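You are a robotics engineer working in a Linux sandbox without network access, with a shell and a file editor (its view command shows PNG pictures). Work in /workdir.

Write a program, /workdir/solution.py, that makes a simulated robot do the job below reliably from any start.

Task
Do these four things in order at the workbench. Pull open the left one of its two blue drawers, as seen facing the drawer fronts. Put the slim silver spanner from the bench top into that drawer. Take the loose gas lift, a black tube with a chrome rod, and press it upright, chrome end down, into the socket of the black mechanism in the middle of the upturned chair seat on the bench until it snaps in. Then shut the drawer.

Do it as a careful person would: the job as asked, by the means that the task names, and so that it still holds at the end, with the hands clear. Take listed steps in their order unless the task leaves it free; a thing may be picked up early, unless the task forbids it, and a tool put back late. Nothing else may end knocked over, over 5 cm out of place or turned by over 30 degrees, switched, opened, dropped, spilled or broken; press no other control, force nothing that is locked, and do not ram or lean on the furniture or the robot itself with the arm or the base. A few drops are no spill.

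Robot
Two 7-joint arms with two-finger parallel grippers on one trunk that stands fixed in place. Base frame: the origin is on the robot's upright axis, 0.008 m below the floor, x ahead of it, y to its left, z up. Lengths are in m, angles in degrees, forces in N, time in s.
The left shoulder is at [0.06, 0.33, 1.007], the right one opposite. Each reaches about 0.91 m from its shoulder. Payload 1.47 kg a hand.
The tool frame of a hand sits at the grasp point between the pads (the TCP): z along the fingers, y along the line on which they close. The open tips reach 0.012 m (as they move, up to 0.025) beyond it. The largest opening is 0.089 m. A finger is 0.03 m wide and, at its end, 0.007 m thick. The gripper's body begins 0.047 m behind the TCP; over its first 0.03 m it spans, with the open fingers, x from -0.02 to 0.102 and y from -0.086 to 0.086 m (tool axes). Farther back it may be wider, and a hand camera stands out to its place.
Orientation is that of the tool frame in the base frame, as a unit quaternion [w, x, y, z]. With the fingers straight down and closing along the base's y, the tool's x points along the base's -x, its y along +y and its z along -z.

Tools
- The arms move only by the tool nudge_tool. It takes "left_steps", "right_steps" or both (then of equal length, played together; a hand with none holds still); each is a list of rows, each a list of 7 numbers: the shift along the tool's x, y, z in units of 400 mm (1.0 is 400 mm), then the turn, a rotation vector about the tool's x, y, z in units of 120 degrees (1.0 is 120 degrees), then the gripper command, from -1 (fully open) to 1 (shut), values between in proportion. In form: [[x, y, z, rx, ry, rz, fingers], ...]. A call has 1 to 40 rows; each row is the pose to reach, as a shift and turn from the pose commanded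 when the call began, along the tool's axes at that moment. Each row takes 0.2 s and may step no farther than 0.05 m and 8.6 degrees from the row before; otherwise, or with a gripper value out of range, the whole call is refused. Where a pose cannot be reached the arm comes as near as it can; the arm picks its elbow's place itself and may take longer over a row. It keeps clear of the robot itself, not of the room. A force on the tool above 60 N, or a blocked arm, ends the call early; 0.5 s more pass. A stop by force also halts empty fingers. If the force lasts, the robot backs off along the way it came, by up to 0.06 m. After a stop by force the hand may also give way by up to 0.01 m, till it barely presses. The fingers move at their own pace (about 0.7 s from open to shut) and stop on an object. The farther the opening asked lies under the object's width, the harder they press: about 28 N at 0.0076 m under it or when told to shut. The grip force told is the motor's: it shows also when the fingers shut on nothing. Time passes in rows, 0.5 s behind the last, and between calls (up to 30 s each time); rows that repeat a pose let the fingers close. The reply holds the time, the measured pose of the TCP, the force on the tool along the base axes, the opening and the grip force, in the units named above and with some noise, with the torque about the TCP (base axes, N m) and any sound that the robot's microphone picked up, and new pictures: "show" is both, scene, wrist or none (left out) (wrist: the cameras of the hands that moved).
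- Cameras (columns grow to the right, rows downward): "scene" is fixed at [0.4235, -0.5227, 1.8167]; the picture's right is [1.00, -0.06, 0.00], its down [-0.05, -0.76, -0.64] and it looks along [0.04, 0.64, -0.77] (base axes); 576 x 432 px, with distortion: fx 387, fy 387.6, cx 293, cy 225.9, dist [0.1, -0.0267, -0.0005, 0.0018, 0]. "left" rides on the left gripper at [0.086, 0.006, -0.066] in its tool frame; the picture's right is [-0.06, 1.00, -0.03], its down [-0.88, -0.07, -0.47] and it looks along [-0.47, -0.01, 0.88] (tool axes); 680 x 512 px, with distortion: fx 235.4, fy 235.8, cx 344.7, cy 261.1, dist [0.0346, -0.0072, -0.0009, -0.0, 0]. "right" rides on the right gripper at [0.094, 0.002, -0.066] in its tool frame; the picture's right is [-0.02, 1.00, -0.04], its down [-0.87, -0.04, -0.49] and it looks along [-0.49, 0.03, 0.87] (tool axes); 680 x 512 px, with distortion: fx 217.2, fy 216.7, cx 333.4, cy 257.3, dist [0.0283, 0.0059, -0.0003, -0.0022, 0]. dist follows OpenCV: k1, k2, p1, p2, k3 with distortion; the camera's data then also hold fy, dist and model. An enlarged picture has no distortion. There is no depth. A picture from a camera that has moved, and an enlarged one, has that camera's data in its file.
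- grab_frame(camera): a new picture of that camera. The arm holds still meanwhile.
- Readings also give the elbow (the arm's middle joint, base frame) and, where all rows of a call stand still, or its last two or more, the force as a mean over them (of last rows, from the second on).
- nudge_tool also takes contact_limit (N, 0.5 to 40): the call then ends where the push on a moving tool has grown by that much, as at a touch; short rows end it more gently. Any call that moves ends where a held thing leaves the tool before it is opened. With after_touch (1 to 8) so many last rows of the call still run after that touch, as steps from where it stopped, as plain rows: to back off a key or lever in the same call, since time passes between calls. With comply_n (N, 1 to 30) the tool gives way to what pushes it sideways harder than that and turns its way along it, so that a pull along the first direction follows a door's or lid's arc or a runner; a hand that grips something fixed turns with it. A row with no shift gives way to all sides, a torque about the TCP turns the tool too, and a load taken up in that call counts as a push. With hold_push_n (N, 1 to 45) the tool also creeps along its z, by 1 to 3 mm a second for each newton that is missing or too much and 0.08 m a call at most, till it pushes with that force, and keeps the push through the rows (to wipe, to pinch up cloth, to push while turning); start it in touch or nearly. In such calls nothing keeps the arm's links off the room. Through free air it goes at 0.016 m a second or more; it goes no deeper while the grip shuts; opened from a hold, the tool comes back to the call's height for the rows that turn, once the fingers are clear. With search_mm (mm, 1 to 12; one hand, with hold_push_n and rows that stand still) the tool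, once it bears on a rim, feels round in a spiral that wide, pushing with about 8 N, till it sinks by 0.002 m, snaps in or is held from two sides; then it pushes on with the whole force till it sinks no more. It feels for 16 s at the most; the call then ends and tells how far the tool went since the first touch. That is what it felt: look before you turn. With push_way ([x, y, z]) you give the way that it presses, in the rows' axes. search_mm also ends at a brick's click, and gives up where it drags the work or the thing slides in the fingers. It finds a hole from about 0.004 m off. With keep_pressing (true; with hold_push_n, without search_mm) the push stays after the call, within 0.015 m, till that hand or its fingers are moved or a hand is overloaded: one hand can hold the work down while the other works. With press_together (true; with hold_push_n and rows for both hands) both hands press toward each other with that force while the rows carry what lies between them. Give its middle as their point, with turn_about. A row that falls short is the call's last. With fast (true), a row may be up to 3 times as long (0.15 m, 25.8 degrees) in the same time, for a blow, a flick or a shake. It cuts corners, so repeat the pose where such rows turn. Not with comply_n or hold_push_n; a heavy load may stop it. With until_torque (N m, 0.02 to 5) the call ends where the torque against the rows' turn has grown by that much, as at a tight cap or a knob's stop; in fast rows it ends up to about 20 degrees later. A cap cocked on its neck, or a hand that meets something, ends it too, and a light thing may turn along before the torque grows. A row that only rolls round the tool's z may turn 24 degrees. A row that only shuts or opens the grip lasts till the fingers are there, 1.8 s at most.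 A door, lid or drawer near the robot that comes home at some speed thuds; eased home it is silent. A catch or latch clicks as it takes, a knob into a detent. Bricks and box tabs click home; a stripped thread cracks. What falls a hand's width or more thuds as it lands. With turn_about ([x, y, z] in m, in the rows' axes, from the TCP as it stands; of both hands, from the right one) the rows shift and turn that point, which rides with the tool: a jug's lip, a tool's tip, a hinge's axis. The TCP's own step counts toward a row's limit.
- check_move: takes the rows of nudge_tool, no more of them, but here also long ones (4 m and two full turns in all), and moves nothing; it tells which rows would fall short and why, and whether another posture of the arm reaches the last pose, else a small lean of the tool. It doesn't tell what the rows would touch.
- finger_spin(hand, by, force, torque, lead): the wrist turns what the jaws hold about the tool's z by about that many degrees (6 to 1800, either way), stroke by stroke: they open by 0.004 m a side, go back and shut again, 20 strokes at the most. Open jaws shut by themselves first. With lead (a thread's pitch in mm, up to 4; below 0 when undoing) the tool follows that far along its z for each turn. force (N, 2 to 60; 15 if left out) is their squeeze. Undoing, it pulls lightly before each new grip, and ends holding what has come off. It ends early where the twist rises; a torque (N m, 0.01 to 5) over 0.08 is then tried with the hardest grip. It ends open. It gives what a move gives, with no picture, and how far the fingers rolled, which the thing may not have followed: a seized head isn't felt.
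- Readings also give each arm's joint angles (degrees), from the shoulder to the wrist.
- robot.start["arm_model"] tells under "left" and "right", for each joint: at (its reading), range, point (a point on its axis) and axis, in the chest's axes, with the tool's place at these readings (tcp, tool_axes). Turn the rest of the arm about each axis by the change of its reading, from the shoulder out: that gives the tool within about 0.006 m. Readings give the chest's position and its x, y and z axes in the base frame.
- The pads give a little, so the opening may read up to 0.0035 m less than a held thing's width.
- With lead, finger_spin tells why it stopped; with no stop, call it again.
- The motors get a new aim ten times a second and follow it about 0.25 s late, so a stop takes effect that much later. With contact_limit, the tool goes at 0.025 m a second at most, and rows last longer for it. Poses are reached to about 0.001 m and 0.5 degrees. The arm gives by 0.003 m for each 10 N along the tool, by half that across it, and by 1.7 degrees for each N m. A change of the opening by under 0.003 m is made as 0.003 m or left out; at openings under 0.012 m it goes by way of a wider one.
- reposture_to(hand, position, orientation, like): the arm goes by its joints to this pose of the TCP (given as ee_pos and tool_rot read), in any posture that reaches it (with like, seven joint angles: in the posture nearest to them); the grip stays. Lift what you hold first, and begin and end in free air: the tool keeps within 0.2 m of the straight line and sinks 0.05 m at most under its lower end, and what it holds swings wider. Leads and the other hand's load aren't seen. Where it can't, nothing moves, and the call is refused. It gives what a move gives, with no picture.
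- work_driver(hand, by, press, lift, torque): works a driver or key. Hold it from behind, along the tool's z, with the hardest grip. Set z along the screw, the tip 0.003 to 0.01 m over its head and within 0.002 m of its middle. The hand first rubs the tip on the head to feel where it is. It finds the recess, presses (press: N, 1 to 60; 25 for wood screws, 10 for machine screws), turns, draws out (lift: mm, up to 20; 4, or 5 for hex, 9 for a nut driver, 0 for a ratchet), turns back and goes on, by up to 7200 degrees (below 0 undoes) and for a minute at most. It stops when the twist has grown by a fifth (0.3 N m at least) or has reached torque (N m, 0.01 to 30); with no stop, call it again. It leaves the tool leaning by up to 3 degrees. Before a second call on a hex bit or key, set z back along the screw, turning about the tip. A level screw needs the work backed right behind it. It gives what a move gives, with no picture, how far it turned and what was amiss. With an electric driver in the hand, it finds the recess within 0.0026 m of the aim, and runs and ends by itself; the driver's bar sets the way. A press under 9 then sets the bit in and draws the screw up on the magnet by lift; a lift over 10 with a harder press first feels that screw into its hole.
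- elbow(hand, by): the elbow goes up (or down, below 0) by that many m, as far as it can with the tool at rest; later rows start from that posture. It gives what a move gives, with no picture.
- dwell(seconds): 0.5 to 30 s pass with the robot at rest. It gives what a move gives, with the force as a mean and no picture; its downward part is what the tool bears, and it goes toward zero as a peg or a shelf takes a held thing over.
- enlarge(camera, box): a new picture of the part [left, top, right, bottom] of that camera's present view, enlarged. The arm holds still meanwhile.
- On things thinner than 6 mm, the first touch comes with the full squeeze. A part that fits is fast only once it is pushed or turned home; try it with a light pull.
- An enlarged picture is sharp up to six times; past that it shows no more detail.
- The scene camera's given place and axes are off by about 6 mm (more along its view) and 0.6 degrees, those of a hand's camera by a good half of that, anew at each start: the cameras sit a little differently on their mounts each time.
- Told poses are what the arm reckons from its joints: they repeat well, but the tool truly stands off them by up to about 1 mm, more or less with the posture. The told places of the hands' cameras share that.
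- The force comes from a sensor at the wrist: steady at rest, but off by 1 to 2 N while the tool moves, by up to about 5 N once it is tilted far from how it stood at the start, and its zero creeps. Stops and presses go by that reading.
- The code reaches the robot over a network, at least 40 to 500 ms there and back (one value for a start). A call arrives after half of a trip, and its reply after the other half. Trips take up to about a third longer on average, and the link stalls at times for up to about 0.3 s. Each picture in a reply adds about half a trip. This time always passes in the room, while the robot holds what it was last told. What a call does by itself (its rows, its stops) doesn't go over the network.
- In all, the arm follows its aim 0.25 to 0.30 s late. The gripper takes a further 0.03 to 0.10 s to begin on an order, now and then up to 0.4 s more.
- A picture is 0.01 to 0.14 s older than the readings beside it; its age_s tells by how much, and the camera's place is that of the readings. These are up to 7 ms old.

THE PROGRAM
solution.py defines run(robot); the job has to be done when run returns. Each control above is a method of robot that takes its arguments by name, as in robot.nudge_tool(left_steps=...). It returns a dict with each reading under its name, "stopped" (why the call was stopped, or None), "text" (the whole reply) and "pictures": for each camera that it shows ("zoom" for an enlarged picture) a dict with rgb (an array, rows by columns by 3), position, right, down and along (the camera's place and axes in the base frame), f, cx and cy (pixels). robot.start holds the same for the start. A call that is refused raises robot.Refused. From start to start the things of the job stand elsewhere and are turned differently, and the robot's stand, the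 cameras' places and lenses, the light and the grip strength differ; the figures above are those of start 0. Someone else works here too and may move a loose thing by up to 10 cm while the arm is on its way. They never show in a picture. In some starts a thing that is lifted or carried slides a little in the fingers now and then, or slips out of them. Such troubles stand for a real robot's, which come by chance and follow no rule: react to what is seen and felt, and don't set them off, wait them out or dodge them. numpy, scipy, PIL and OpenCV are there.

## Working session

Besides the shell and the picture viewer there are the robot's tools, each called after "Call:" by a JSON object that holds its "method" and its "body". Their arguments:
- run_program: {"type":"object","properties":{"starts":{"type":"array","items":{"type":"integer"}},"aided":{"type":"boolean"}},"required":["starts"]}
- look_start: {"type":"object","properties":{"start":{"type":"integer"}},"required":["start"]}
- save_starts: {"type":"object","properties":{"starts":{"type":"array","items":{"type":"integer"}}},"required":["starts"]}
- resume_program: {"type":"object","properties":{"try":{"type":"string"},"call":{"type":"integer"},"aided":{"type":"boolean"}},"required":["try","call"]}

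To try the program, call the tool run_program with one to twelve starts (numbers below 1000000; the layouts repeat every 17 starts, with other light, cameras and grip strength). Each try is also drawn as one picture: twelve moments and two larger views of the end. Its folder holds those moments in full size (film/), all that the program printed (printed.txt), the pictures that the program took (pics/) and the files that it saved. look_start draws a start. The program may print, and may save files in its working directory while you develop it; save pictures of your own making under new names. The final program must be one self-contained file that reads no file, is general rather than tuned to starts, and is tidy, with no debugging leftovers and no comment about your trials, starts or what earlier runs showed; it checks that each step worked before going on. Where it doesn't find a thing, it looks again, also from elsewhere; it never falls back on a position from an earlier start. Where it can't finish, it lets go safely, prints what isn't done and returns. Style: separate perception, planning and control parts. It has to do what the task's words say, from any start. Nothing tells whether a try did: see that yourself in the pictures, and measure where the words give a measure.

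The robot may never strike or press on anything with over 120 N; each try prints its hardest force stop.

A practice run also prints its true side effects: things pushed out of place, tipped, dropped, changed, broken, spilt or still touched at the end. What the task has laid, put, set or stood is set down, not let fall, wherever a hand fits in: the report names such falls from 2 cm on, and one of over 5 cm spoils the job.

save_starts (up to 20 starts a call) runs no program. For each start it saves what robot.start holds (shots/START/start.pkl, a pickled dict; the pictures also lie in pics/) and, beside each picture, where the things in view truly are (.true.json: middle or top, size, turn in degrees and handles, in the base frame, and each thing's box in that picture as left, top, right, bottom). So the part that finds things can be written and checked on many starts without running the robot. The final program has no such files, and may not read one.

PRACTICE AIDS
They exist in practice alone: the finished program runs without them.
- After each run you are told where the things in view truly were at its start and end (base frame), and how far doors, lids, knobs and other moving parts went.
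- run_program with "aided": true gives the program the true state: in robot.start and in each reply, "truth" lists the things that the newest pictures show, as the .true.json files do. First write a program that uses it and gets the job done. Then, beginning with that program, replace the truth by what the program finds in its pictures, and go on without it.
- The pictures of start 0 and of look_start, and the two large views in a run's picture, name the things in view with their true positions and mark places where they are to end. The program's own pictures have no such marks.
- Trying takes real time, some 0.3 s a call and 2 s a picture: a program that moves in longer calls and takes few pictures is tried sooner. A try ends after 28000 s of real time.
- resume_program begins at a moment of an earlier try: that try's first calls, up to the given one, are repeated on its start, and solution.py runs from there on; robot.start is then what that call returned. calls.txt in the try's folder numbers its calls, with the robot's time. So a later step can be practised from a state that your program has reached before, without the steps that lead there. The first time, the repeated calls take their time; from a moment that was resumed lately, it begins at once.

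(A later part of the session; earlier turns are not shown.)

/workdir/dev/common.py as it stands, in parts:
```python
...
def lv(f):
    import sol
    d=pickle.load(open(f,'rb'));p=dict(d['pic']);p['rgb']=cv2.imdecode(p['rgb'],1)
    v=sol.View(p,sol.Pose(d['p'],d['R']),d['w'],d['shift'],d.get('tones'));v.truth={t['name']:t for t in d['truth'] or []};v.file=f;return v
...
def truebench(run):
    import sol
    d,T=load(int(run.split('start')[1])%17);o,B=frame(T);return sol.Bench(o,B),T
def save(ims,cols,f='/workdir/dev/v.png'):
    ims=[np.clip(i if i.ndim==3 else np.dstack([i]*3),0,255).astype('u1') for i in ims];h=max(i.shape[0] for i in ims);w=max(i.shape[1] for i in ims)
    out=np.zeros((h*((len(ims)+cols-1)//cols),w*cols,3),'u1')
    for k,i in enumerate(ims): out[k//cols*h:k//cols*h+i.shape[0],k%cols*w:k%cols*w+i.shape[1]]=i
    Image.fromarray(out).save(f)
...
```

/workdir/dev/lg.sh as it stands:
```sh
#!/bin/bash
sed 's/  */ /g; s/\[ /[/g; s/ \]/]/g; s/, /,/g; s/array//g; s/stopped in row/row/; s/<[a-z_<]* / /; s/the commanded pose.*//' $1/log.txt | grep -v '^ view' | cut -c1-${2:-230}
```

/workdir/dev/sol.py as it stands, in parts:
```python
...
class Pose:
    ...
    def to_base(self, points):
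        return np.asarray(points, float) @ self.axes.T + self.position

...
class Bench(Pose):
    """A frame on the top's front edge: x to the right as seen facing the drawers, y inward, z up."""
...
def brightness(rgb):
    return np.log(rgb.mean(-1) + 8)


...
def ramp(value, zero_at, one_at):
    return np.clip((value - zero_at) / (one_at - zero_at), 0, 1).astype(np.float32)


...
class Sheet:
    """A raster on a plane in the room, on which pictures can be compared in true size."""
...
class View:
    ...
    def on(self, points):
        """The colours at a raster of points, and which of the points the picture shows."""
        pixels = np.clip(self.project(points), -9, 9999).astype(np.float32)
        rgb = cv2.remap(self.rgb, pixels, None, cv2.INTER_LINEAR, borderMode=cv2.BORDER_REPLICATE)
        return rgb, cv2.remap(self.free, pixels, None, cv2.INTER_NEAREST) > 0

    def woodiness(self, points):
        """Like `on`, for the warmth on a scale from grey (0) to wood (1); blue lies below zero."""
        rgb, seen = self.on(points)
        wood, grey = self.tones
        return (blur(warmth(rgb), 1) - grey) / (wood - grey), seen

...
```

```bash
cd /workdir && cat src/24_things.py src/20_view.py; ls runs/017_start50 | head -60; cat dev/common.py
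```

```text
SPANNER_SHAPE = [(-0.07, 0, 0.006, 0.011, 0.018), (0, 0.07, 0.006, 0.011, 0.018)]
LIFT_SHAPE = [(0, 0.13, 0.023, 0.028, 0.04), (-0.15, 0, 0.005, 0.013, 0.026)]


def find_shape(mask_of, sheet, shape, least):
    """The place and direction at which a shape fits best, first on the whole sheet and then finely."""
    for angles in (np.arange(0, 360, 4.0), np.arange(-4, 4.1, 0.25)):
        mask = mask_of(sheet)
        scores = np.array([match_shape(mask, sheet, shape, angle) for angle in angles])
        k, row, column = peak(scores)
        bar = Bar(sheet.points[row, column], sheet.direction(angles[k]))
        sheet = Sheet(bar.point, bar.along, np.cross(UP, bar.along), (-0.18, 0.18), (-0.06, 0.06), 0.001)
    LOG('   shape', least, scores.max().round(2), bar)
    return bar if scores.max() > least else None


def find_on_top(view, bench, shape, height, least, lift=None):
    """A long thing that is not of the wood's colour, with its axis so high over the top, off the lift."""
    def not_wood(sheet):
        wood, seen = view.woodiness(sheet.points)
        if lift is not None:
            along, across, _ = np.abs(lift.frame.to_local(sheet.points)).transpose(2, 0, 1)
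            seen &= (along > ROD_LENGTH) | (across > TUBE_RADIUS)
        return np.where(seen, ramp(wood, 0.75, 0.35), 0.5)

    sheet = Sheet(bench.to_base([0, 0, height]), bench.right, bench.inward, (-0.7, 0.5), (-0.1, 0.5), 0.0025)
    return find_shape(not_wood, sheet, shape, least)


def find_lift(view, bench):
    """The lying gas lift: the point where the rod leaves the tube, and the direction into the tube."""
    bar = find_on_top(view, bench, LIFT_SHAPE, TUBE_RADIUS, 0.68)
    if bar is None:
        return None
    steps = np.arange(-0.05, 0.05, 0.001)
    flanks = bar.frame.to_base(grid(steps, TUBE_RADIUS * np.array([-0.8, -0.7, 0.7, 0.8]), [0]))
    light = brightness(view.on(flanks.reshape(len(steps), -1, 3))[0]).mean(1)
    end = bar.point + steps[np.argmin(ndimage.gaussian_filter1d(light, 2, order=1))] * bar.along
    sight, flank_height = view.position - end, 0.66 * TUBE_RADIUS
    return Bar(end + flank_height * abs(sight @ bar.along) / sight[2] * bar.along, bar.along)


def find_spanner(view, bench):
    """The middle of the spanner on the bench top. The lift's rod looks much like it and is left out."""
    return find_on_top(view, bench, SPANNER_SHAPE, 0.003, 0.62, find_lift(view, bench))


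def find_spanner_in_drawer(view, before, drawer):
    """The middle of the spanner on the drawer's floor: the long thing that an earlier view did not show."""
    def changed(sheet):
        now, then = (np.log(blur(each.on(sheet.points)[0], 0.7) + 8) for each in (view, before))
        return ramp(np.abs(now - then - np.median(now - then, (0, 1))).max(-1), 0.08, 0.22)

    return find_shape(changed, floor_sheet(drawer.shifted(0.003 * UP)), SPANNER_SHAPE, 0.4)


def tube_outline(view, tube):
    """Points on both edges of the tube as a camera sees it, and the surface's normals there."""
    sight = view.position - tube.point
    sight = sight - tube.along * (sight @ tube.along)
    sine = min(TUBE_RADIUS / np.linalg.norm(sight), 1)
    sides = sine * unit(sight) + np.sqrt(1 - sine ** 2) * np.outer([-1, 1], np.cross(tube.along, unit(sight)))
    axis = tube.point + np.outer(np.linspace(0.15, 0.7, 60) * TUBE_LENGTH, tube.along)
    outward = np.repeat(sides, len(axis), 0)
    return np.tile(axis, (2, 1)) + TUBE_RADIUS * outward, outward


def tube_contrast(view, light, tube):
    """How clearly the picture shows a dark tube just there (1 at best)."""
    points, outward = tube_outline(view, tube)
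    pixels, normals = view.normals(points, tube.along, outward)
    step = pick(light, pixels + 3 * normals) - pick(light, pixels - 3 * normals)
    seen = view.on(points[None])[1][0]
    return np.tanh(step / 0.3)[seen].sum() / max(seen.sum(), 30)


def find_tube_end(view, tube):
    """The held tube, slid along its axis to where the picture shows the rim of its end."""
    toward = unit(np.cross(tube.along, np.cross(view.position - tube.point, tube.along)))
    spokes = np.array([turn(tube.along, degrees) @ toward for degrees in range(-70, 71, 4)])
    slides = np.arange(-0.06, 0.03, 0.0005)
    rims = tube.point + slides[:, None, None] * tube.along + TUBE_RADIUS * spokes
    pixels, normals = view.normals(rims, np.cross(tube.along, spokes), -tube.along)
    light = blur(brightness(view.rgb), 0.7)
    step = np.abs(pick(light, pixels + 1.5 * normals) - pick(light, pixels - 1.5 * normals))
    score = np.sqrt(np.tanh(step / 0.2)).mean(1)
    LOG('   tube end', slides[np.argmax(score)].round(4), score.max().round(2), np.median(score).round(2), score[np.abs(slides - slides[np.argmax(score)]) > 0.007].max().round(2))
    return Bar(tube.point + slides[np.argmax(score)] * tube.along, tube.along) if score.max() > 0.7 else tube


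def find_held_lift(view, expected):
    """The lift in the hand, turned and shifted from where it is expected until it fits the tube's edges."""
    hand = view.hand
    across = np.array([hand.axes[:, 1], unit(np.cross(expected.along, hand.axes[:, 1]))])

    def moved(aside, deeper, lean_aside, lean_deeper):
        return Bar(expected.point + [aside, deeper] @ across,
                   unit(expected.along + [lean_aside, lean_deeper] @ across))

    def misfit(values):
        pixels = view.project(tube_outline(view, moved(*values))[0])
        return ((pixels - edge) * normals).sum(1)[clear]

    light = blur(brightness(view.rgb), 1)
    guesses = grid([0], np.arange(-0.016, 0.0161, 0.001), [0], np.arange(-0.4, 0.41, 0.02))
    values = max(guesses, key=lambda guess: tube_contrast(view, light, moved(*guess)))
    for reach in (12, 6, 3):
        points, outward = tube_outline(view, moved(*values))
        pixels, normals = view.normals(points, moved(*values).along, outward)
        edge, contrast = view.edges(pixels, normals, reach)
        clear = (contrast > 0.2) & view.on(points[None])[1][0]
        if clear.reshape(2, -1).sum(1).min() < 12:
            return None
        values = best_fit(misfit, values, [0.001, 0.001, 0.01, 0.01], "cauchy")
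    return find_tube_end(view, moved(*values)) if np.median(np.abs(misfit(values))) < 0.6 else None


# ======================================================================================================
# Perception
# ======================================================================================================

def brightness(rgb):
    return np.log(rgb.mean(-1) + 8)


def warmth(rgb):
    return np.log((rgb[..., 0] + rgb[..., 1] + 16) / (2 * rgb[..., 2] + 16))


def blur(image, sigma):
    return cv2.GaussianBlur(np.asarray(image, np.float32), (0, 0), sigma)


def ramp(value, zero_at, one_at):
    return np.clip((value - zero_at) / (one_at - zero_at), 0, 1).astype(np.float32)


def opened(mask, rows, columns):
    return cv2.morphologyEx(mask.astype(np.uint8), cv2.MORPH_OPEN, np.ones((rows, columns), np.uint8)) > 0


def pick(image, pixels):
    """The image's values at fractional (column, row) places."""
    return ndimage.map_coordinates(image, [pixels[..., 1], pixels[..., 0]], order=1, mode="nearest")


def best_fit(misfit, guess, scale, loss):
    """The values near a guess with the least misfit (in pixels); stray points count for little."""
    fit = least_squares(lambda change: misfit(guess + change * scale), np.zeros(len(guess)), loss=loss, f_scale=0.5)
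    return guess + fit.x * scale


class Sheet:
    """A raster on a plane in the room, on which pictures can be compared in true size."""

    def __init__(self, origin, first, second, first_range, second_range, cell):
        self.origin, self.first, self.second, self.cell = origin, first, second, cell
        self.a, self.b = np.meshgrid(np.arange(*first_range, cell), np.arange(*second_range, cell))
        self.points = origin + self.a[..., None] * first + self.b[..., None] * second

    @classmethod
    def around(cls, centre, half, cell):
        return cls(centre, heading(0), heading(90), (-half, half), (-half, half), cell)

    def direction(self, degrees):
        return np.cos(np.radians(degrees)) * self.first + np.sin(np.radians(degrees)) * self.second

    def stencil(self, half, degrees=0.0):
        """Coordinates along and across a direction, for drawing a template of this sheet's scale."""
        steps = np.arange(-int(half / self.cell), int(half / self.cell) + 1) * self.cell
        a, b = np.meshgrid(steps, steps)
        c, s = heading(degrees)[:2]
        return c * a + s * b, c * b - s * a


def correlate(image, template):
    return cv2.filter2D(np.asarray(image, np.float32), -1, np.asarray(template, np.float32),
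                        borderType=cv2.BORDER_CONSTANT)


def share(mask):
    """A template that takes the mean over a mask."""
    return mask / max(mask.sum(), 1)


def peak(score):
    return np.unravel_index(np.argmax(score), score.shape)


def match_shape(mask, sheet, shape, degrees):
    """For each place on a sheet, how well a long thing fits the mask there (1 at best).

    A shape is a list of stretches: from, to, the half width that the thing fills, and the half widths
    between which both sides are free.
    """
    along, across = sheet.stencil(np.abs(shape).max() + 0.01, degrees)
    scores = []
    for first, last, filled, inner, outer in shape:
        stretch = (along > first) & (along < last)
        inside, *sides = (correlate(mask - 0.5, share(stretch & (across > a) & (across < b)))
                          for a, b in ((-filled, filled), (inner, outer), (-outer, -inner)))
        scores.append(np.clip(inside - np.maximum(*sides), 0, 1))
    return np.prod(scores, 0) ** (1 / len(shape))


class View:
    """A picture with its camera and that camera's tones; of a hand, also its pose and its mount's correction."""

    def __init__(self, picture, hand=None, opening=FULL_OPENING, mount_shift=(0, 0, 0), tones=None):
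        self.rgb = np.asarray(picture["rgb"], np.float32)
        self.hand = hand
        self.position = np.array(picture["position"], float)
        self.axes = np.column_stack([picture["right"], picture["down"], picture["along"]])
        self.focal = np.array([picture["f"], picture.get("fy", picture["f"])], float)
        self.centre = np.array([picture["cx"], picture["cy"]], float)
        self.dist = np.array(picture.get("dist", np.zeros(5)), float)
        self.size = np.array(self.rgb.shape[1::-1])
        self.free = np.ones(self.rgb.shape[:2], np.uint8)
        if hand is not None:
            self.position += hand.axes @ mount_shift
            self._mask_own_hand(opening)
        self.tones = tones or self._wood_and_grey()

    def _wood_and_grey(self):
        """The warmth that this camera gives to the bench's wood and to the room's greys."""
        rgb = blur(self.rgb, 3)[::4, ::4]
        values = warmth(rgb)[(self.free[::4, ::4] > 0) & (rgb.mean(-1) > np.percentile(rgb.mean(-1), 35))]
        grey, wood = np.percentile(values, [15, 90])
        for _ in range(5):
            warm = values > (grey + wood) / 2
            grey, wood = np.median(values[~warm]), np.median(values[warm])
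        return wood, grey

    def _mask_own_hand(self, opening):
        gap, tip = opening / 2, tip_reach(opening)
        parts = [grid([-0.03, 0.03], [-0.09, 0.09], [-0.041, -0.06])]
        for side in (-1, 1):
            parts.append(grid([-0.018, 0.018], side * (gap + np.array([-0.002, 0.011])), [tip + 0.002, -0.05]))
            parts.append(np.vstack([grid([-0.02, 0.022], side * (gap + np.array([0, 0.028])), [tip - 0.038]),
                                    grid([-0.02, 0.022], side * (gap + np.array([0, 0.075])), [-0.05])]))
        for part in parts:
            outline = cv2.convexHull(self.project(self.hand.to_base(part)).astype(np.int32))
            cv2.fillConvexPoly(self.free, outline, 0)

    def project(self, points):
        local = (np.asarray(points, float) - self.position) @ self.axes
        depth = np.maximum(local[..., 2], 1e-3)
        x, y = local[..., 0] / depth, local[..., 1] / depth
        k1, k2, p1, p2, k3 = self.dist
        r2 = x * x + y * y
        gain = 1 + r2 * (k1 + r2 * (k2 + r2 * k3))
        bent = np.stack([x * gain + 2 * p1 * x * y + p2 * (r2 + 2 * x * x),
                         y * gain + 2 * p2 * x * y + p1 * (r2 + 2 * y * y)], -1)
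        return np.where((r2 < 4)[..., None], bent, np.stack([x, y], -1)) * self.focal + self.centre

    def on(self, points):
        """The colours at a raster of points, and which of the points the picture shows."""
        pixels = np.clip(self.project(points), -9, 9999).astype(np.float32)
        rgb = cv2.remap(self.rgb, pixels, None, cv2.INTER_LINEAR, borderMode=cv2.BORDER_REPLICATE)
        return rgb, cv2.remap(self.free, pixels, None, cv2.INTER_NEAREST) > 0

    def woodiness(self, points):
        """Like `on`, for the warmth on a scale from grey (0) to wood (1); blue lies below zero."""
        rgb, seen = self.on(points)
        wood, grey = self.tones
        return (blur(warmth(rgb), 1) - grey) / (wood - grey), seen

    def normals(self, points, along, outward):
        """The pixels of points on an outline, and the outline's outward normals in the picture."""
        pixels = self.project(points)
        normals = unit(self.project(points + 1e-4 * along) - pixels)[..., ::-1] * [1, -1]
        away = self.project(points + 1e-4 * outward) - pixels
        return pixels, normals * np.sign((normals * away).sum(-1, keepdims=True))

    def edges(self, pixels, normals, reach):
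        """The steepest dark-to-light step along each normal, and its contrast."""
        steps = np.arange(-reach - 3, reach + 3.01, 0.25)
        profiles = pick(self.rgb.mean(-1), pixels[:, None] + steps[:, None] * normals[:, None])
        slopes = ndimage.gaussian_filter1d(profiles, 3, axis=1, order=1)
        rows, best = np.arange(len(pixels)), 12 + np.argmax(slopes[:, 12:-12], 1)
        before, at, after = (slopes[rows, best + k] for k in (-1, 0, 1))
        fine = np.clip(0.5 * (after - before) / np.maximum(2 * at - before - after, 1e-6), -1, 1)
        contrast = np.log((profiles[rows, best + 10] + 8) / (profiles[rows, best - 10] + 8))
        return pixels + (steps[best] + 0.25 * fine)[:, None] * normals, contrast


def finger_outline():
    """Points on the outline of the open fingers as their camera sees it: place, tangent, outward."""
    gap, tip, half = FULL_OPENING / 2, tip_reach(FULL_OPENING), FINGER_HALF_WIDTH
    back = gap + FINGER_THICKNESS
    lines = [((-0.011, gap, tip), (0.011, gap, tip), (0, -1, 1), 12),
             ((-half, gap, tip - 0.004), (-half, gap, tip - 0.03), (-1, -1, 0), 14),
             ((half, back, tip - 0.002), (half, back, tip - 0.010), (1, 1, 0), 8),
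             ((half, gap + 0.003, tip), (half, back - 0.0015, tip), (1, 0, 1), 4)]
    rows = [np.array([point, unit(np.subtract(b, a)), outward]) * [1, side, 1]
            for side in (-1, 1) for a, b, outward, count in lines for point in span(a, b, count)]
    return np.array(rows).transpose(1, 0, 2)


def find_mount_shift(views):
    """How far a hand's camera truly stands from its told place (tool axes), judged by its open fingers."""
    points, along, outward = finger_outline()
    steps = np.arange(-0.013, 0.0131, 0.001)
    shifts = grid(steps, steps, steps)
    score, normals = -10 * np.linalg.norm(shifts, axis=1) ** 2, []
    for view in views:
        axes = view.hand.axes
        normals.append(view.normals(view.hand.to_base(points), along @ axes.T, outward @ axes.T)[1])
        pixels = view.project(view.hand.to_base(points - shifts[:, None]))
        light = blur(brightness(view.rgb), 0.8)
        step = pick(light, pixels + 1.5 * normals[-1]) - pick(light, pixels - 1.5 * normals[-1])
        score += np.tanh(np.maximum(step, -0.5 * step) / 0.5).mean(1) / len(views)
    if score.max() < 0.3:
        return None
    guess = shifts[np.argmax(score)]
    found = [view.edges(view.project(view.hand.to_base(points - guess)), normal, 3)
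             for view, normal in zip(views, normals)]

    def misfit(shift):
        return np.concatenate([
            ((view.project(view.hand.to_base(points - shift)) - edge) * normal).sum(1)[contrast > 0.2]
            for view, normal, (edge, contrast) in zip(views, normals, found)])

    return best_fit(misfit, guess, 0.001, "soft_l1")


calls.txt
film
film.png
log.txt
pics
printed.txt
solution.py
v001_r_survey-_locate-open.pkl
v002_l_survey-_locate-open.pkl
v003_l_look_from-_locate-open.pkl
v004_l_look_from-_locate-open.pkl
v005_l_open.pkl
v006_l__look_into_drawer-stow.pkl
v007_l_look_for-_take_from_top-stow.pkl
v008_l_look_for-_take_from_top-stow.pkl
v009_l_look_from-close_in-_take_from_top.pkl
v010_l_look_from-close_in-_take_from_top.pkl
v011_l__look_into_drawer-stow.pkl
v012_l_look_for-_take_from_top-stow.pkl
v013_l_look_for-_take_from_top-stow.pkl
v014_l_look_from-close_in-_take_from_top.pkl
v015_l_look_from-close_in-_take_from_top.pkl
v016_l__look_into_drawer-stow.pkl
v017_l_look_for-_take_from_top-stow.pkl
v018_l_look_for-_take_from_top-stow.pkl
v019_l_look_from-close_in-_take_from_top.pkl
v020_l_look_from-close_in-_take_from_top.pkl
v021_l__look_into_drawer-stow.pkl
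v022_l_look_for-_take_from_top-stow.pkl
v023_l_look_for-_take_from_top-stow.pkl
v024_l_look_from-close_in-_take_from_top.pkl
v025_l_look_from-close_in-_take_from_top.pkl
import pickle,json,numpy as np,cv2,glob,os
from PIL import Image
np.set_printoptions(precision=4,suppress=True,linewidth=160)
def load(s):
    d=pickle.load(open(f'/workdir/shots/{s}/start.pkl','rb'))
    T={}
    for c in ['scene','left','right']:
        for t in json.load(open(f'/workdir/shots/{s}/pics/000_{c}.true.json'))['things']: T[t['name']]=t
    return d,T
def frame(T):
    h=np.array(T['tool drawer']['handles'][0]);m=np.array(T['tilt mechanism']['centre'])
    c=np.array(T['tool drawer']['centre'])
    a=np.arctan2(*(m-h)[[1,0]])-np.arctan2(0.272,0.597)
    n=np.array([np.cos(a),np.sin(a),0]);u=np.array([n[1],-n[0],0])
    o=h.copy();o[2]=m[2]-0.234
    return o,np.array([u,n,[0,0,1.]]).T
def proj(p,X):
    R=np.array([p['right'],p['down'],p['along']]);Y=(X-np.array(p['position']))@R.T
    x=Y[...,0]/Y[...,2];y=Y[...,1]/Y[...,2]
    k=p.get('dist',None)
    if k is not None:
        r=x*x+y*y;g=1+k[0]*r+k[1]*r*r+k[4]*r**3
        x,y=x*g+2*k[2]*x*y+k[3]*(r+2*x*x),y*g+k[2]*(r+2*y*y)+2*k[3]*x*y
    return np.stack([x*p['f']+p['cx'],y*p.get('fy',p['f'])+p['cy']],-1)
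def lp(f):
    f=glob.glob(f if f.startswith('/') else '/workdir/runs/'+f)[0]
    p=json.load(open(f[:-4]+'.json'))
    p={k:(np.array(v) if isinstance(v,list) else v) for k,v in p.items()}
    p['rgb']=np.array(Image.open(f).convert('RGB'));return p
def ray(p,uv):
    K=np.array([[p['f'],0,p['cx']],[0,p.get('fy',p['f']),p['cy']],[0,0,1]])
    x=cv2.undistortPoints(np.array(uv,float).reshape(-1,1,2),K,np.array(p.get('dist',[0]*5),float)).reshape(-1,2)
    d=np.c_[x,np.ones(len(x))]@np.array([p['right'],p['down'],p['along']]);return d/np.linalg.norm(d,axis=1)[:,None]
def tri(obs):
    A=np.zeros((3,3));b=np.zeros(3)
    for p,uv in obs:
        d=ray(p,uv)[0];M=np.eye(3)-np.outer(d,d);A+=M;b+=M@p['position']
    return np.linalg.solve(A,b)
def onz(p,uv,z):
    d=ray(p,uv);return p['position']+d*((z-p['position'][2])/d[:,2])[:,None]
def handpose(d,c):
    import sol
    q=d[c+'_tool_rot'];return sol.Pose(np.array(d[c+'_ee_pos']),sol.Rotation.from_quat([*q[1:],q[0]]).as_matrix())
def lv(f):
    import sol
    d=pickle.load(open(f,'rb'));p=dict(d['pic']);p['rgb']=cv2.imdecode(p['rgb'],1)
    v=sol.View(p,sol.Pose(d['p'],d['R']),d['w'],d['shift'],d.get('tones'));v.truth={t['name']:t for t in d['truth'] or []};v.file=f;return v
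def views(run,tag): return [lv(f) for f in sorted(glob.glob(f'{run}/v*_{tag}.pkl'))]
def truebench(run):
    import sol
    d,T=load(int(run.split('start')[1])%17);o,B=frame(T);return sol.Bench(o,B),T
def save(ims,cols,f='/workdir/dev/v.png'):
    ims=[np.clip(i if i.ndim==3 else np.dstack([i]*3),0,255).astype('u1') for i in ims];h=max(i.shape[0] for i in ims);w=max(i.shape[1] for i in ims)
    out=np.zeros((h*((len(ims)+cols-1)//cols),w*cols,3),'u1')
    for k,i in enumerate(ims): out[k//cols*h:k//cols*h+i.shape[0],k%cols*w:k%cols*w+i.shape[1]]=i
    Image.fromarray(out).save(f)
RUNS=sorted(glob.glob('/workdir/runs/009_*'))
```

```bash
cd /workdir/dev && cat > t21.py <<'E'
from common import *
import sol,sys
r='/workdir/runs/017_start50'
vs=[lv(f) for f in sorted(glob.glob(r+'/v00[6-9]*.pkl'))]
for v in vs:
    for k in v.truth:
        if 'spanner' in k or 'lift' in k: print(k,{a:b for a,b in v.truth[k].items() if a!='name'})
    print(v.tones)
save([v.rgb for v in vs],2)
E
python t21.py
```

```text
spanner {'centre': [0.714, 0.104, 0.748], 'size': [0.187, 0.032, 0.01], 'yaw': 48.0, 'tilt': 1, 'foot_top_z': [0.742, 0.754], 'handles': [[0.715, 0.104, 0.748]]}
gas lift tube of the bench seat {'centre': [0.759, 0.221, 0.768], 'moves': 'slides', 'axis': [0.73, -0.68, 0.0], 'now': -0.0, 'shut_open': [-0.1, 0.0]}
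adjustable spanner {'centre': [0.72, 0.102, 0.597], 'size': [0.194, 0.052, 0.014], 'yaw': -173.0, 'tilt': 0, 'foot_top_z': [0.589, 0.604], 'handles': [[0.755, 0.105, 0.595]]}
gas lift {'centre': [0.623, 0.347, 0.768], 'size': [0.028, 0.028, 0.197], 'yaw': 47.0, 'tilt': 90, 'foot_top_z': [0.754, 0.782]}
(np.float32(0.19146621), np.float32(0.013882389))
spanner {'centre': [0.714, 0.104, 0.748], 'size': [0.187, 0.032, 0.01], 'yaw': 48.0, 'tilt': 1, 'foot_top_z': [0.742, 0.754], 'handles': [[0.715, 0.104, 0.748]]}
gas lift {'centre': [0.623, 0.347, 0.768], 'size': [0.028, 0.028, 0.197], 'yaw': 47.0, 'tilt': 90, 'foot_top_z': [0.754, 0.782]}
gas lift tube of the bench seat {'centre': [0.759, 0.221, 0.768], 'moves': 'slides', 'axis': [0.73, -0.68, 0.0], 'now': -0.0, 'shut_open': [-0.1, 0.0]}
(np.float32(0.19146621), np.float32(0.013882389))
spanner {'centre': [0.714, 0.104, 0.748], 'size': [0.187, 0.032, 0.01], 'yaw': 48.0, 'tilt': 1, 'foot_top_z': [0.742, 0.754], 'handles': [[0.715, 0.104, 0.748]]}
gas lift {'centre': [0.623, 0.347, 0.768], 'size': [0.028, 0.028, 0.197], 'yaw': 47.0, 'tilt': 90, 'foot_top_z': [0.754, 0.782]}
(np.float32(0.19146621), np.float32(0.013882389))
spanner {'centre': [0.714, 0.104, 0.748], 'size': [0.187, 0.032, 0.01], 'yaw': 48.0, 'tilt': 1, 'foot_top_z': [0.742, 0.754], 'handles': [[0.715, 0.104, 0.748]]}
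gas lift {'centre': [0.623, 0.347, 0.768], 'size': [0.028, 0.028, 0.197], 'yaw': 47.0, 'tilt': 90, 'foot_top_z': [0.754, 0.782]}
gas lift tube of the bench seat {'centre': [0.759, 0.221, 0.768], 'moves': 'slides', 'axis': [0.73, -0.68, 0.0], 'now': -0.0, 'shut_open': [-0.1, 0.0]}
(np.float32(0.19146621), np.float32(0.013882389))
```

View /workdir/dev/v.png

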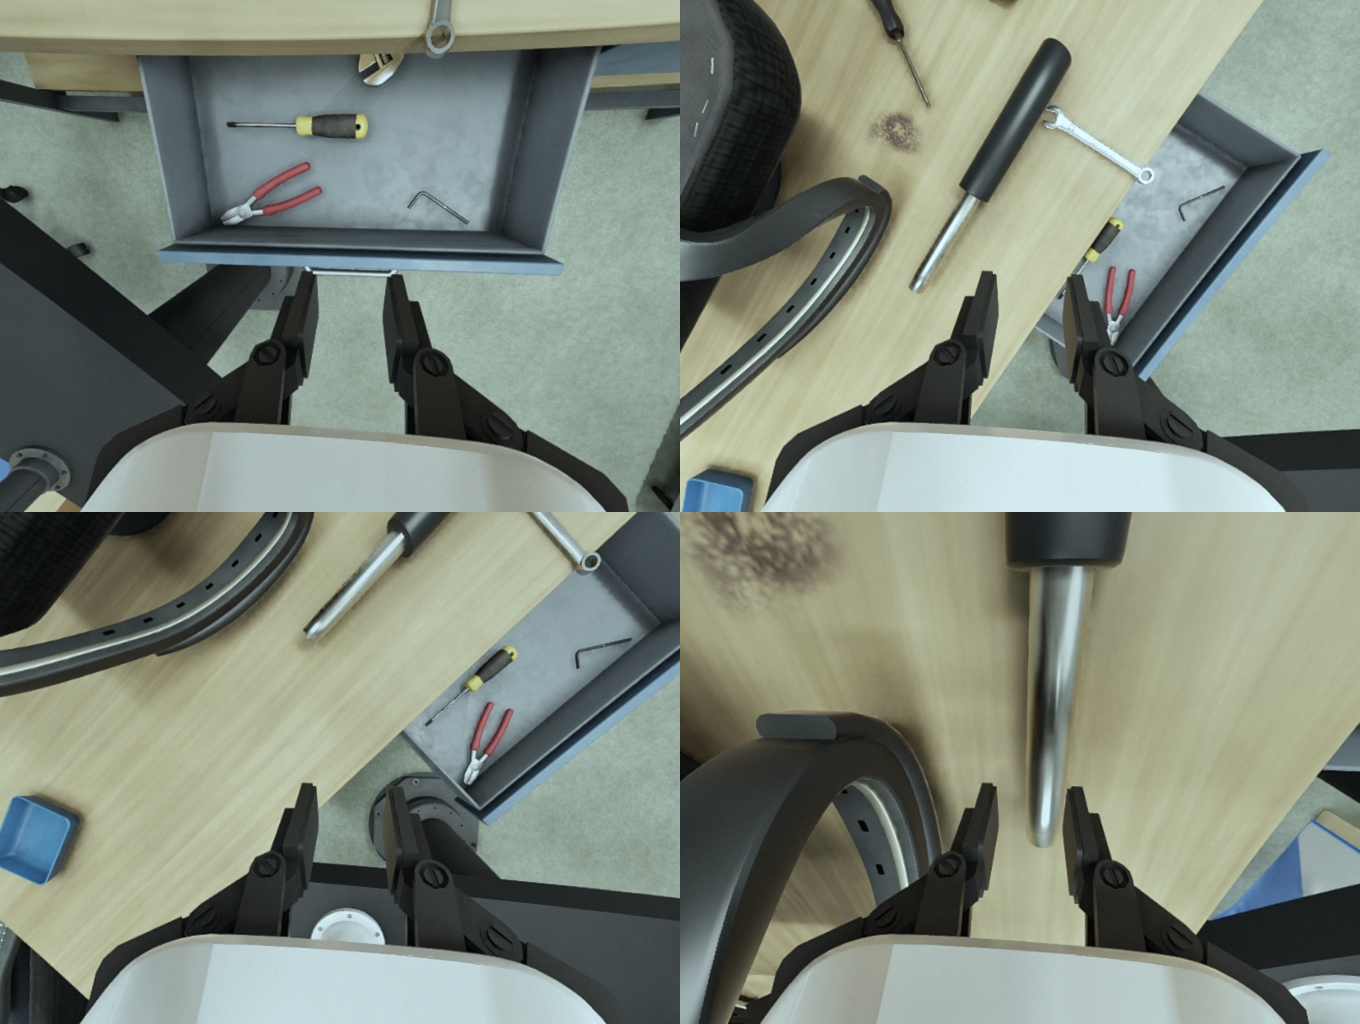

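```bash
cd /workdir/dev && cat t10.py; cat > t21.py <<'E'
from common import *
import sol,sys
r='/workdir/runs/017_start50'
v=lv(glob.glob(r+'/v007*.pkl')[0])
b,T=truebench(r)
b=sol.Bench(np.array([0.5978,0.0752,0.7395]),b.axes)
sheet = sol.Sheet(b.to_base([0, 0, .003]), b.right, b.inward, (-0.3, 0.3), (-0.1, 0.3), 0.001)
rgb,seen=v.on(sheet.points); w,_=v.woodiness(sheet.points)
save([rgb[::-1],w[::-1]*128+40,sol.ramp(w,.75,.35)[::-1]*255,(sol.brightness(rgb)[::-1]-4)*160],2)
E
python t21.py
```

```text
from common import *
from sol import *
import time
for r in RUNS[:11]:
    b,T=truebench(r);[T.update(v.truth) for v in views(r,'top')]
    a=unit(np.subtract(T['gas lift tube of the bench seat']['centre'],T['gas lift']['centre']));g=T['gas lift']['centre']+(.166-.0985)*a
    print(r[-8:])
    for f,p,d,tags in((find_spanner,np.array(T['spanner']['centre']),heading(T['spanner']['yaw']),('top','span')),(find_lift,g,a,('top','lift'))):
        for t in tags:
            t0=time.time();x=f(views(r,t)[0],b)
            print('|',t,None if x is None else ('al %.1f ac %.1f ang %.1f'%((x.point-p)@d*1e3,(x.point-p)@np.cross(UP,d)*1e3,angle_between(x.along,d))),'%.1fs'%(time.time()-t0),end=' || ')
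        print()
```

View /workdir/dev/v.png

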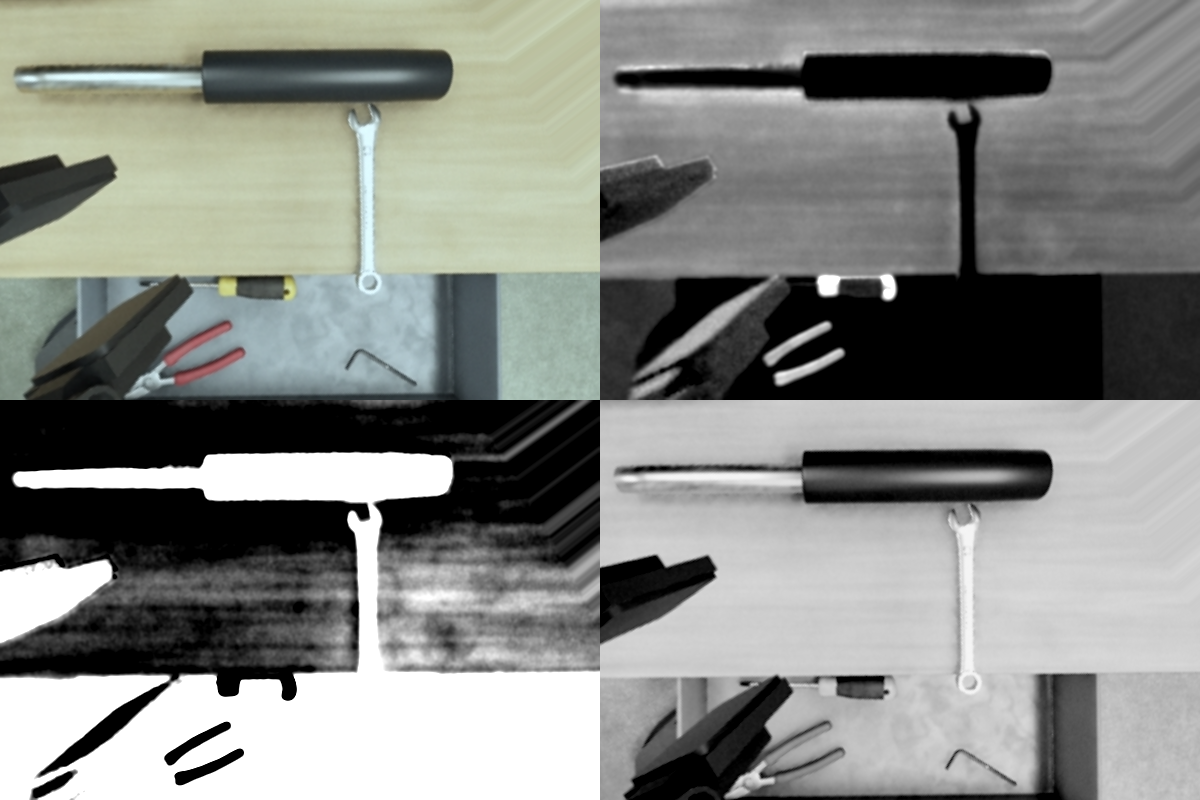

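```bash
cd /workdir && for r in 017_start46 017_start43 016_start48; do echo == $r; bash dev/lg.sh runs/$r 260 | sed 's/q \[[^]]*\]//' | grep -B7 -A7 'left the tool' | head -42; done; cat src/40_arm.py
```

```text
== 017_start46
 shape 0.68 0.29 Bar(point=([0.7338,-0.0071,0.7737]),along=([0.7556,0.655 ,0.]))
 shape 0.62 1.0 Bar(point=([0.712 ,-0.0247,0.7525]),along=([0.7081,0.7062,0.]))
71.9 go r nud [0.7105,-0.0264,0.832] F [0.1,0.4,0.4] T [-0.05,-0.01,-0.01] w 0.0355 0  
74.5 _pinch r nud [0.7108,-0.0267,0.7866] F [0.2,0.2,0.1] T [-0.03,0.02,0.0] w 0.0355 0  
76.7 touch r nud [0.7104,-0.0267,0.7745] F [-0.1,0.1,0.7] T [-0.01,-0.02,-0.01] w 0.0355 0  row 8 (right hand): the force on the tool changed by as much as was asked; 
77.7 go r nud [0.7101,-0.0256,0.7755] F [0.0,-0.1,0.0] T [0.01,0.0,-0.01] w 0.0355 0  
79.0 grip r nud [0.7106,-0.0255,0.778] F [-0.2,-0.1,3.1] T [-0.03,0.07,-0.01] w 0.0141 28  
80.7 go r nud [0.6981,-0.0387,0.7808] F [0.1,0.0,1.1] T [0.01,0.0,0.0] w 0.0 23  row 4 (right hand): the held thing left the tool; 
TROUBLE it is not in the fingers
82.9 rest r nud [0.6977,-0.0388,0.9459] F [0.4,0.0,-0.4] T [0.0,0.04,-0.01] w 0.0 23  
85.2 grip r nud [0.6977,-0.0377,0.9458] F [-0.1,0.1,-0.1] T [-0.02,-0.03,-0.01] w 0.0888 0  
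87.9 travel r rep [0.4336,-0.3966,1.1668] F [0.2,-0.3,0.1] T [0.04,0.03,0.0] w 0.0888 0  
91.5 travel l rep [0.4912,-0.1227,0.9158] F [-0.3,0.2,0.0] T [-0.02,-0.04,-0.01] w 0.0888 0  
 gap score 0.176 0.22799999999999987 1.23
 shape 0.4 0.13 Bar(point=([0.7236,-0.0835,0.5984]),along=([0.655 ,-0.7556,0.]))
== 017_start43
 shape 0.68 0.51 Bar(point=([0.6345,0.1796,0.7807]),along=([-0.7764,-0.6303,-0.]))
 shape 0.62 0.98 Bar(point=([0.6791,0.2158,0.7595]),along=([0.7872,0.6167,0.]))
63.8 go l nud [0.6795,0.2161,0.8375] F [-0.3,-0.1,0.2] T [-0.02,-0.07,-0.02] w 0.0344 0  
66.2 _pinch l nud [0.679,0.2154,0.7921] F [-0.2,0.1,0.3] T [-0.03,-0.03,-0.01] w 0.0344 0  
68.9 touch l nud [0.6792,0.2153,0.7774] F [-0.4,0.1,0.7] T [-0.01,-0.01,-0.02] w 0.0344 0  row 11 (left hand): the force on the tool changed by as much as was asked; 
69.7 go l nud [0.679,0.2153,0.7783] F [0.0,-0.1,0.2] T [0.0,-0.01,-0.02] w 0.0344 0  
70.7 grip l nud [0.679,0.2154,0.7782] F [-0.4,0.0,0.4] T [-0.03,0.03,-0.04] w 0.014 24  
72.8 go l nud [0.6636,0.2024,0.7833] F [-0.4,0.3,1.2] T [-0.02,-0.04,-0.02] w 0.0 18  row 4 (left hand): the held thing left the tool; 
TROUBLE it is not in the fingers
73.9 rest l nud [0.6637,0.2022,0.8306] F [-0.1,0.0,0.1] T [-0.02,-0.02,-0.01] w 0.0 18  row 3 (left hand): the held thing left the tool; 
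75.3 grip l nud [0.6638,0.2021,0.8308] F [-0.2,0.1,0.3] T [-0.02,-0.03,-0.01] w 0.0888 0  
77.9 travel l rep [0.4337,0.3957,1.167] F [-0.6,-0.4,0.6] T [0.03,-0.06,0.01] w 0.0888 0  
80.8 travel l rep [0.4745,0.0571,0.9182] F [-0.2,-0.2,0.7] T [-0.02,-0.01,-0.01] w 0.0885 0  
 gap score 0.181 0.24099999999999988 1.17
 shape 0.4 0.17 Bar(point=([0.6662,0.1991,0.6015]),along=([0.8234,0.5674,0.]))
84.9 travel l rep [0.5491,0.3055,1.0562] F [-0.9,-1.0,0.6] T [0.11,-0.1,0.06] w 0.0888 0  
 shape 0.68 0.98 Bar(point=([0.6414,0.3925,0.7807]),along=([0.764 ,-0.6452,0.]))
== 016_start48
68.7 go r nud [0.7278,0.0428,0.8269] F [-0.2,-0.1,0.5] T [0.01,-0.04,0.0] w 0.036  
71.3 _pinch r nud [0.7261,0.0429,0.7801] F [0.0,0.0,0.1] T [-0.01,-0.01,0.0] w 0.036  
73.3 touch r nud [0.726,0.0428,0.7723] F [-0.6,0.0,1.1] T [-0.04,-0.01,-0.01] w 0.036  row 7 (right hand): the force on the tool changed by as much as was asked; 
74.1 go r nud [0.726,0.0427,0.7728] F [-0.2,0.0,0.4] T [-0.02,-0.01,0.01] w 0.036  
75.3 grip r nud [0.726,0.0427,0.7728] F [-0.4,-0.2,0.4] T [-0.02,-0.02,0.01] w 0.0129  
76.7 go r nud [0.7154,0.0257,0.7761] F [0.1,0.0,-0.3] T [-0.02,0.0,0.01] w 0.0129  
77.9 go r nud [0.7154,0.026,0.7981] F [-0.3,-0.1,-0.3] T [0.0,-0.05,0.0] w 0.0129  
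79.3 go r nud [0.6515,0.0203,0.7982] F [-0.2,-0.4,0.2] T [0.05,-0.02,-0.01] w 0.0  row 4 (right hand): the held thing left the tool; 
TROUBLE the right hand did not get where it should: row 4 (right hand): the held thing left the tool; 
81.1 rest r nud [0.651,0.0205,0.9459] F [-0.3,0.1,-0.5] T [-0.01,-0.05,-0.01] w 0.0  
82.5 grip r nud [0.651,0.0207,0.9471] F [-0.3,0.0,0.0] T [0.02,-0.04,0.0] w 0.0888  
85.4 travel r rep [0.4348,-0.3956,1.1668] F [-0.2,-0.1,0.3] T [0.02,-0.01,0.01] w 0.0888  
88.9 travel l rep [0.5137,-0.0929,0.908] F [-0.2,-0.2,0.0] T [0.04,-0.02,0.0] w 0.0888  
 shape 0.4 0.16 Bar(point=([0.7698,-0.0327,0.5914]),along=([0.0468,0.9989,-0.]))
93.7 travel l rep [0.6133,0.1685,1.0418] F [0.1,-0.2,0.1] T [0.03,0.0,0.04] w 0.0888  
 shape 0.68 0.99 Bar(point=([0.7036,0.2137,0.7657]),along=([0.7201,-0.6938,0.]))
# ======================================================================================================
# Control
# ======================================================================================================

class Failure(Exception):
    """A step did not work."""


class Rig:
    """The link to the robot: its newest readings, the sounds heard, and the scene camera."""

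    def __init__(self, robot):
        self.robot = robot
        self.readings = robot.start
        self.sounds = []
        self.right, self.left = self.arms = Arm(self, "right"), Arm(self, "left")

    def act(self, tool, **arguments):
        self.readings = getattr(self.robot, tool)(**arguments)
        if self.readings.get("heard"):
            self.sounds.append(str(self.readings["heard"]))
        return self.readings["stopped"]

    def picture(self, camera):
        return self.robot.grab_frame(camera=camera)["pictures"][camera]

    def pictures(self):
        return {camera: self.picture(camera) for camera in ("scene", "left", "right")}

    def enlarged(self, camera, view, centre, width):
        """An enlarged picture that spans at least this width round a point."""
        height = np.clip(view.focal[1] * width / max((centre - view.position) @ view.axes[:, 2], 0.01),
                         view.size[1] / 6, view.size[1] - 2)
        half = view.size * height / view.size[1] / 2
        middle = np.clip(view.project(centre), half, view.size - half)
        box = [int(v) for v in (*(middle - half), *(middle + half))]
        return self.robot.enlarge(camera=camera, box=box)["pictures"]["zoom"]


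class Arm:
    """One arm with its gripper and camera."""

    def __init__(self, rig, name):
        self.rig, self.name = rig, name
        start = rig.readings
        chest = Pose(np.array(start["chest position"]), np.array(start["chest axes"]).T)
        self.chain = Chain(start["arm_model"][name], chest)
        self.asked_opening = 0.0 if self.reading("grasp_force") > 10 else min(self.opening, FULL_OPENING)
        self.mount_shift, self.tones = np.zeros(3), None

    def reading(self, key):
        return np.array(self.rig.readings[f"{self.name}_{key}"], float)

    @property
    def pose(self):
        return Pose(self.reading("ee_pos"), Rotation.from_quat(np.roll(self.reading("tool_rot"), -1)).as_matrix())

    @property
    def opening(self):
        return float(self.reading("width"))

    @property
    def force(self):
        return self.reading("force")

    def view(self, picture):
        return View(picture, self.pose, self.opening, self.mount_shift, self.tones)

    def calibrate(self, picture):
        """Takes the camera's tones and its true place from a picture of the bench and the open fingers."""
        view = View(picture, self.pose)
        self.tones, shift = view.tones, find_mount_shift([view])
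        if shift is not None:
            self.mount_shift = shift

    def look(self):
        return self.view(self.rig.picture(self.name))

    def look_from(self, pose):
        self.go(pose, eased=True)
        return self.look()

    def look_closer(self, view, centre, width):
        return self.view(self.rig.enlarged(self.name, view, centre, width))

    def _rows(self, poses):
        now = self.pose
        fingers = np.clip(1 - 2 * self.asked_opening / FULL_OPENING, -1, 1)
        rows = [[*now.to_local(pose.position) / 0.4,
                 *Rotation.from_matrix(now.axes.T @ pose.axes).as_rotvec(degrees=True) / 120, fingers]
                for pose in poses]
        return {f"{self.name}_steps": np.array(rows).tolist()}

    def follow(self, poses, **options):
        """Goes through the poses, one a row. Returns why it was stopped, or None."""
        for first in range(0, len(poses), 40):
            if first and distance(self.pose.position, poses[first - 1].position) > 0.012:
                return "the arm fell short"
            stopped = self.rig.act("nudge_tool", **self._rows(poses[first:first + 40]), **options)
            if stopped:
                return stopped
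        return None

    def move(self, pose, step=0.035, turn_step=7, eased=False, opening=None, **options):
        if opening is not None:
            self.asked_opening = opening
        return self.follow(between(self.pose, pose, step, turn_step, eased), **options)

    def go(self, *poses, **options):
        """Moves that have to arrive."""
        for pose in poses:
            stopped = self.move(pose, **options)
            if stopped or distance(self.pose.position, pose.position) > 0.015:
                raise Failure(f"the {self.name} hand did not get where it should: {stopped or 'out of reach'}")

    def touch(self, shift, force, step=0.0021):
        """Creeps along until the push has grown by this force, and tells whether it did."""
        return bool(self.move(self.pose.shifted(shift), step=step, contact_limit=force))

    def press(self, pose, force):
        """Presses down with this force, and keeps over the pose and as it is turned."""
        self.follow([pose.at_height(self.pose.position[2])] * 10, hold_push_n=force,
                    push_way=(-UP @ self.pose.axes).tolist())

    def grip(self, opening, **options):
        return self.move(self.pose, opening=opening, **options)

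    def holds(self, width):
        return self.asked_opening == 0 and abs(self.opening - width) < 0.005

    def can_reach(self, *poses):
        return "every row is in reach" in self.rig.robot.check_move(**self._rows(poses))["text"]

    def travel(self, pose):
        """Goes through free air to a pose, and into a relaxed posture if there is a way to it."""
        joints = self.chain.posture(pose)
        if joints is None:
            raise Failure(f"a pose is out of the {self.name} arm's reach")
        goal = dict(hand=self.name, position=pose.position.tolist(),
                    orientation=np.roll(Rotation.from_matrix(pose.axes).as_quat(), 1).tolist())
        for wish in (dict(like=np.degrees(joints).tolist()), {}):
            with suppress(self.rig.robot.Refused):
                if stopped := self.rig.act("reposture_to", **goal, **wish):
                    raise Failure(f"the {self.name} arm was stopped on its way: {stopped}")
                return
        self.go(pose)

    def rest(self):
        """Rises clear of the work and goes to the rest pose with open fingers."""
        home = rest_pose(self.chain)
        if self.pose.position[2] < home.position[2] - 0.25:
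            self.move(self.chain.within_reach(self.pose.at_height(home.position[2] - 0.22)), step=0.025)
        if self.asked_opening < FULL_OPENING - 0.002:
            self.grip(FULL_OPENING)
        if distance(self.pose.position, home.position) > 0.02:
            self.travel(home)
```

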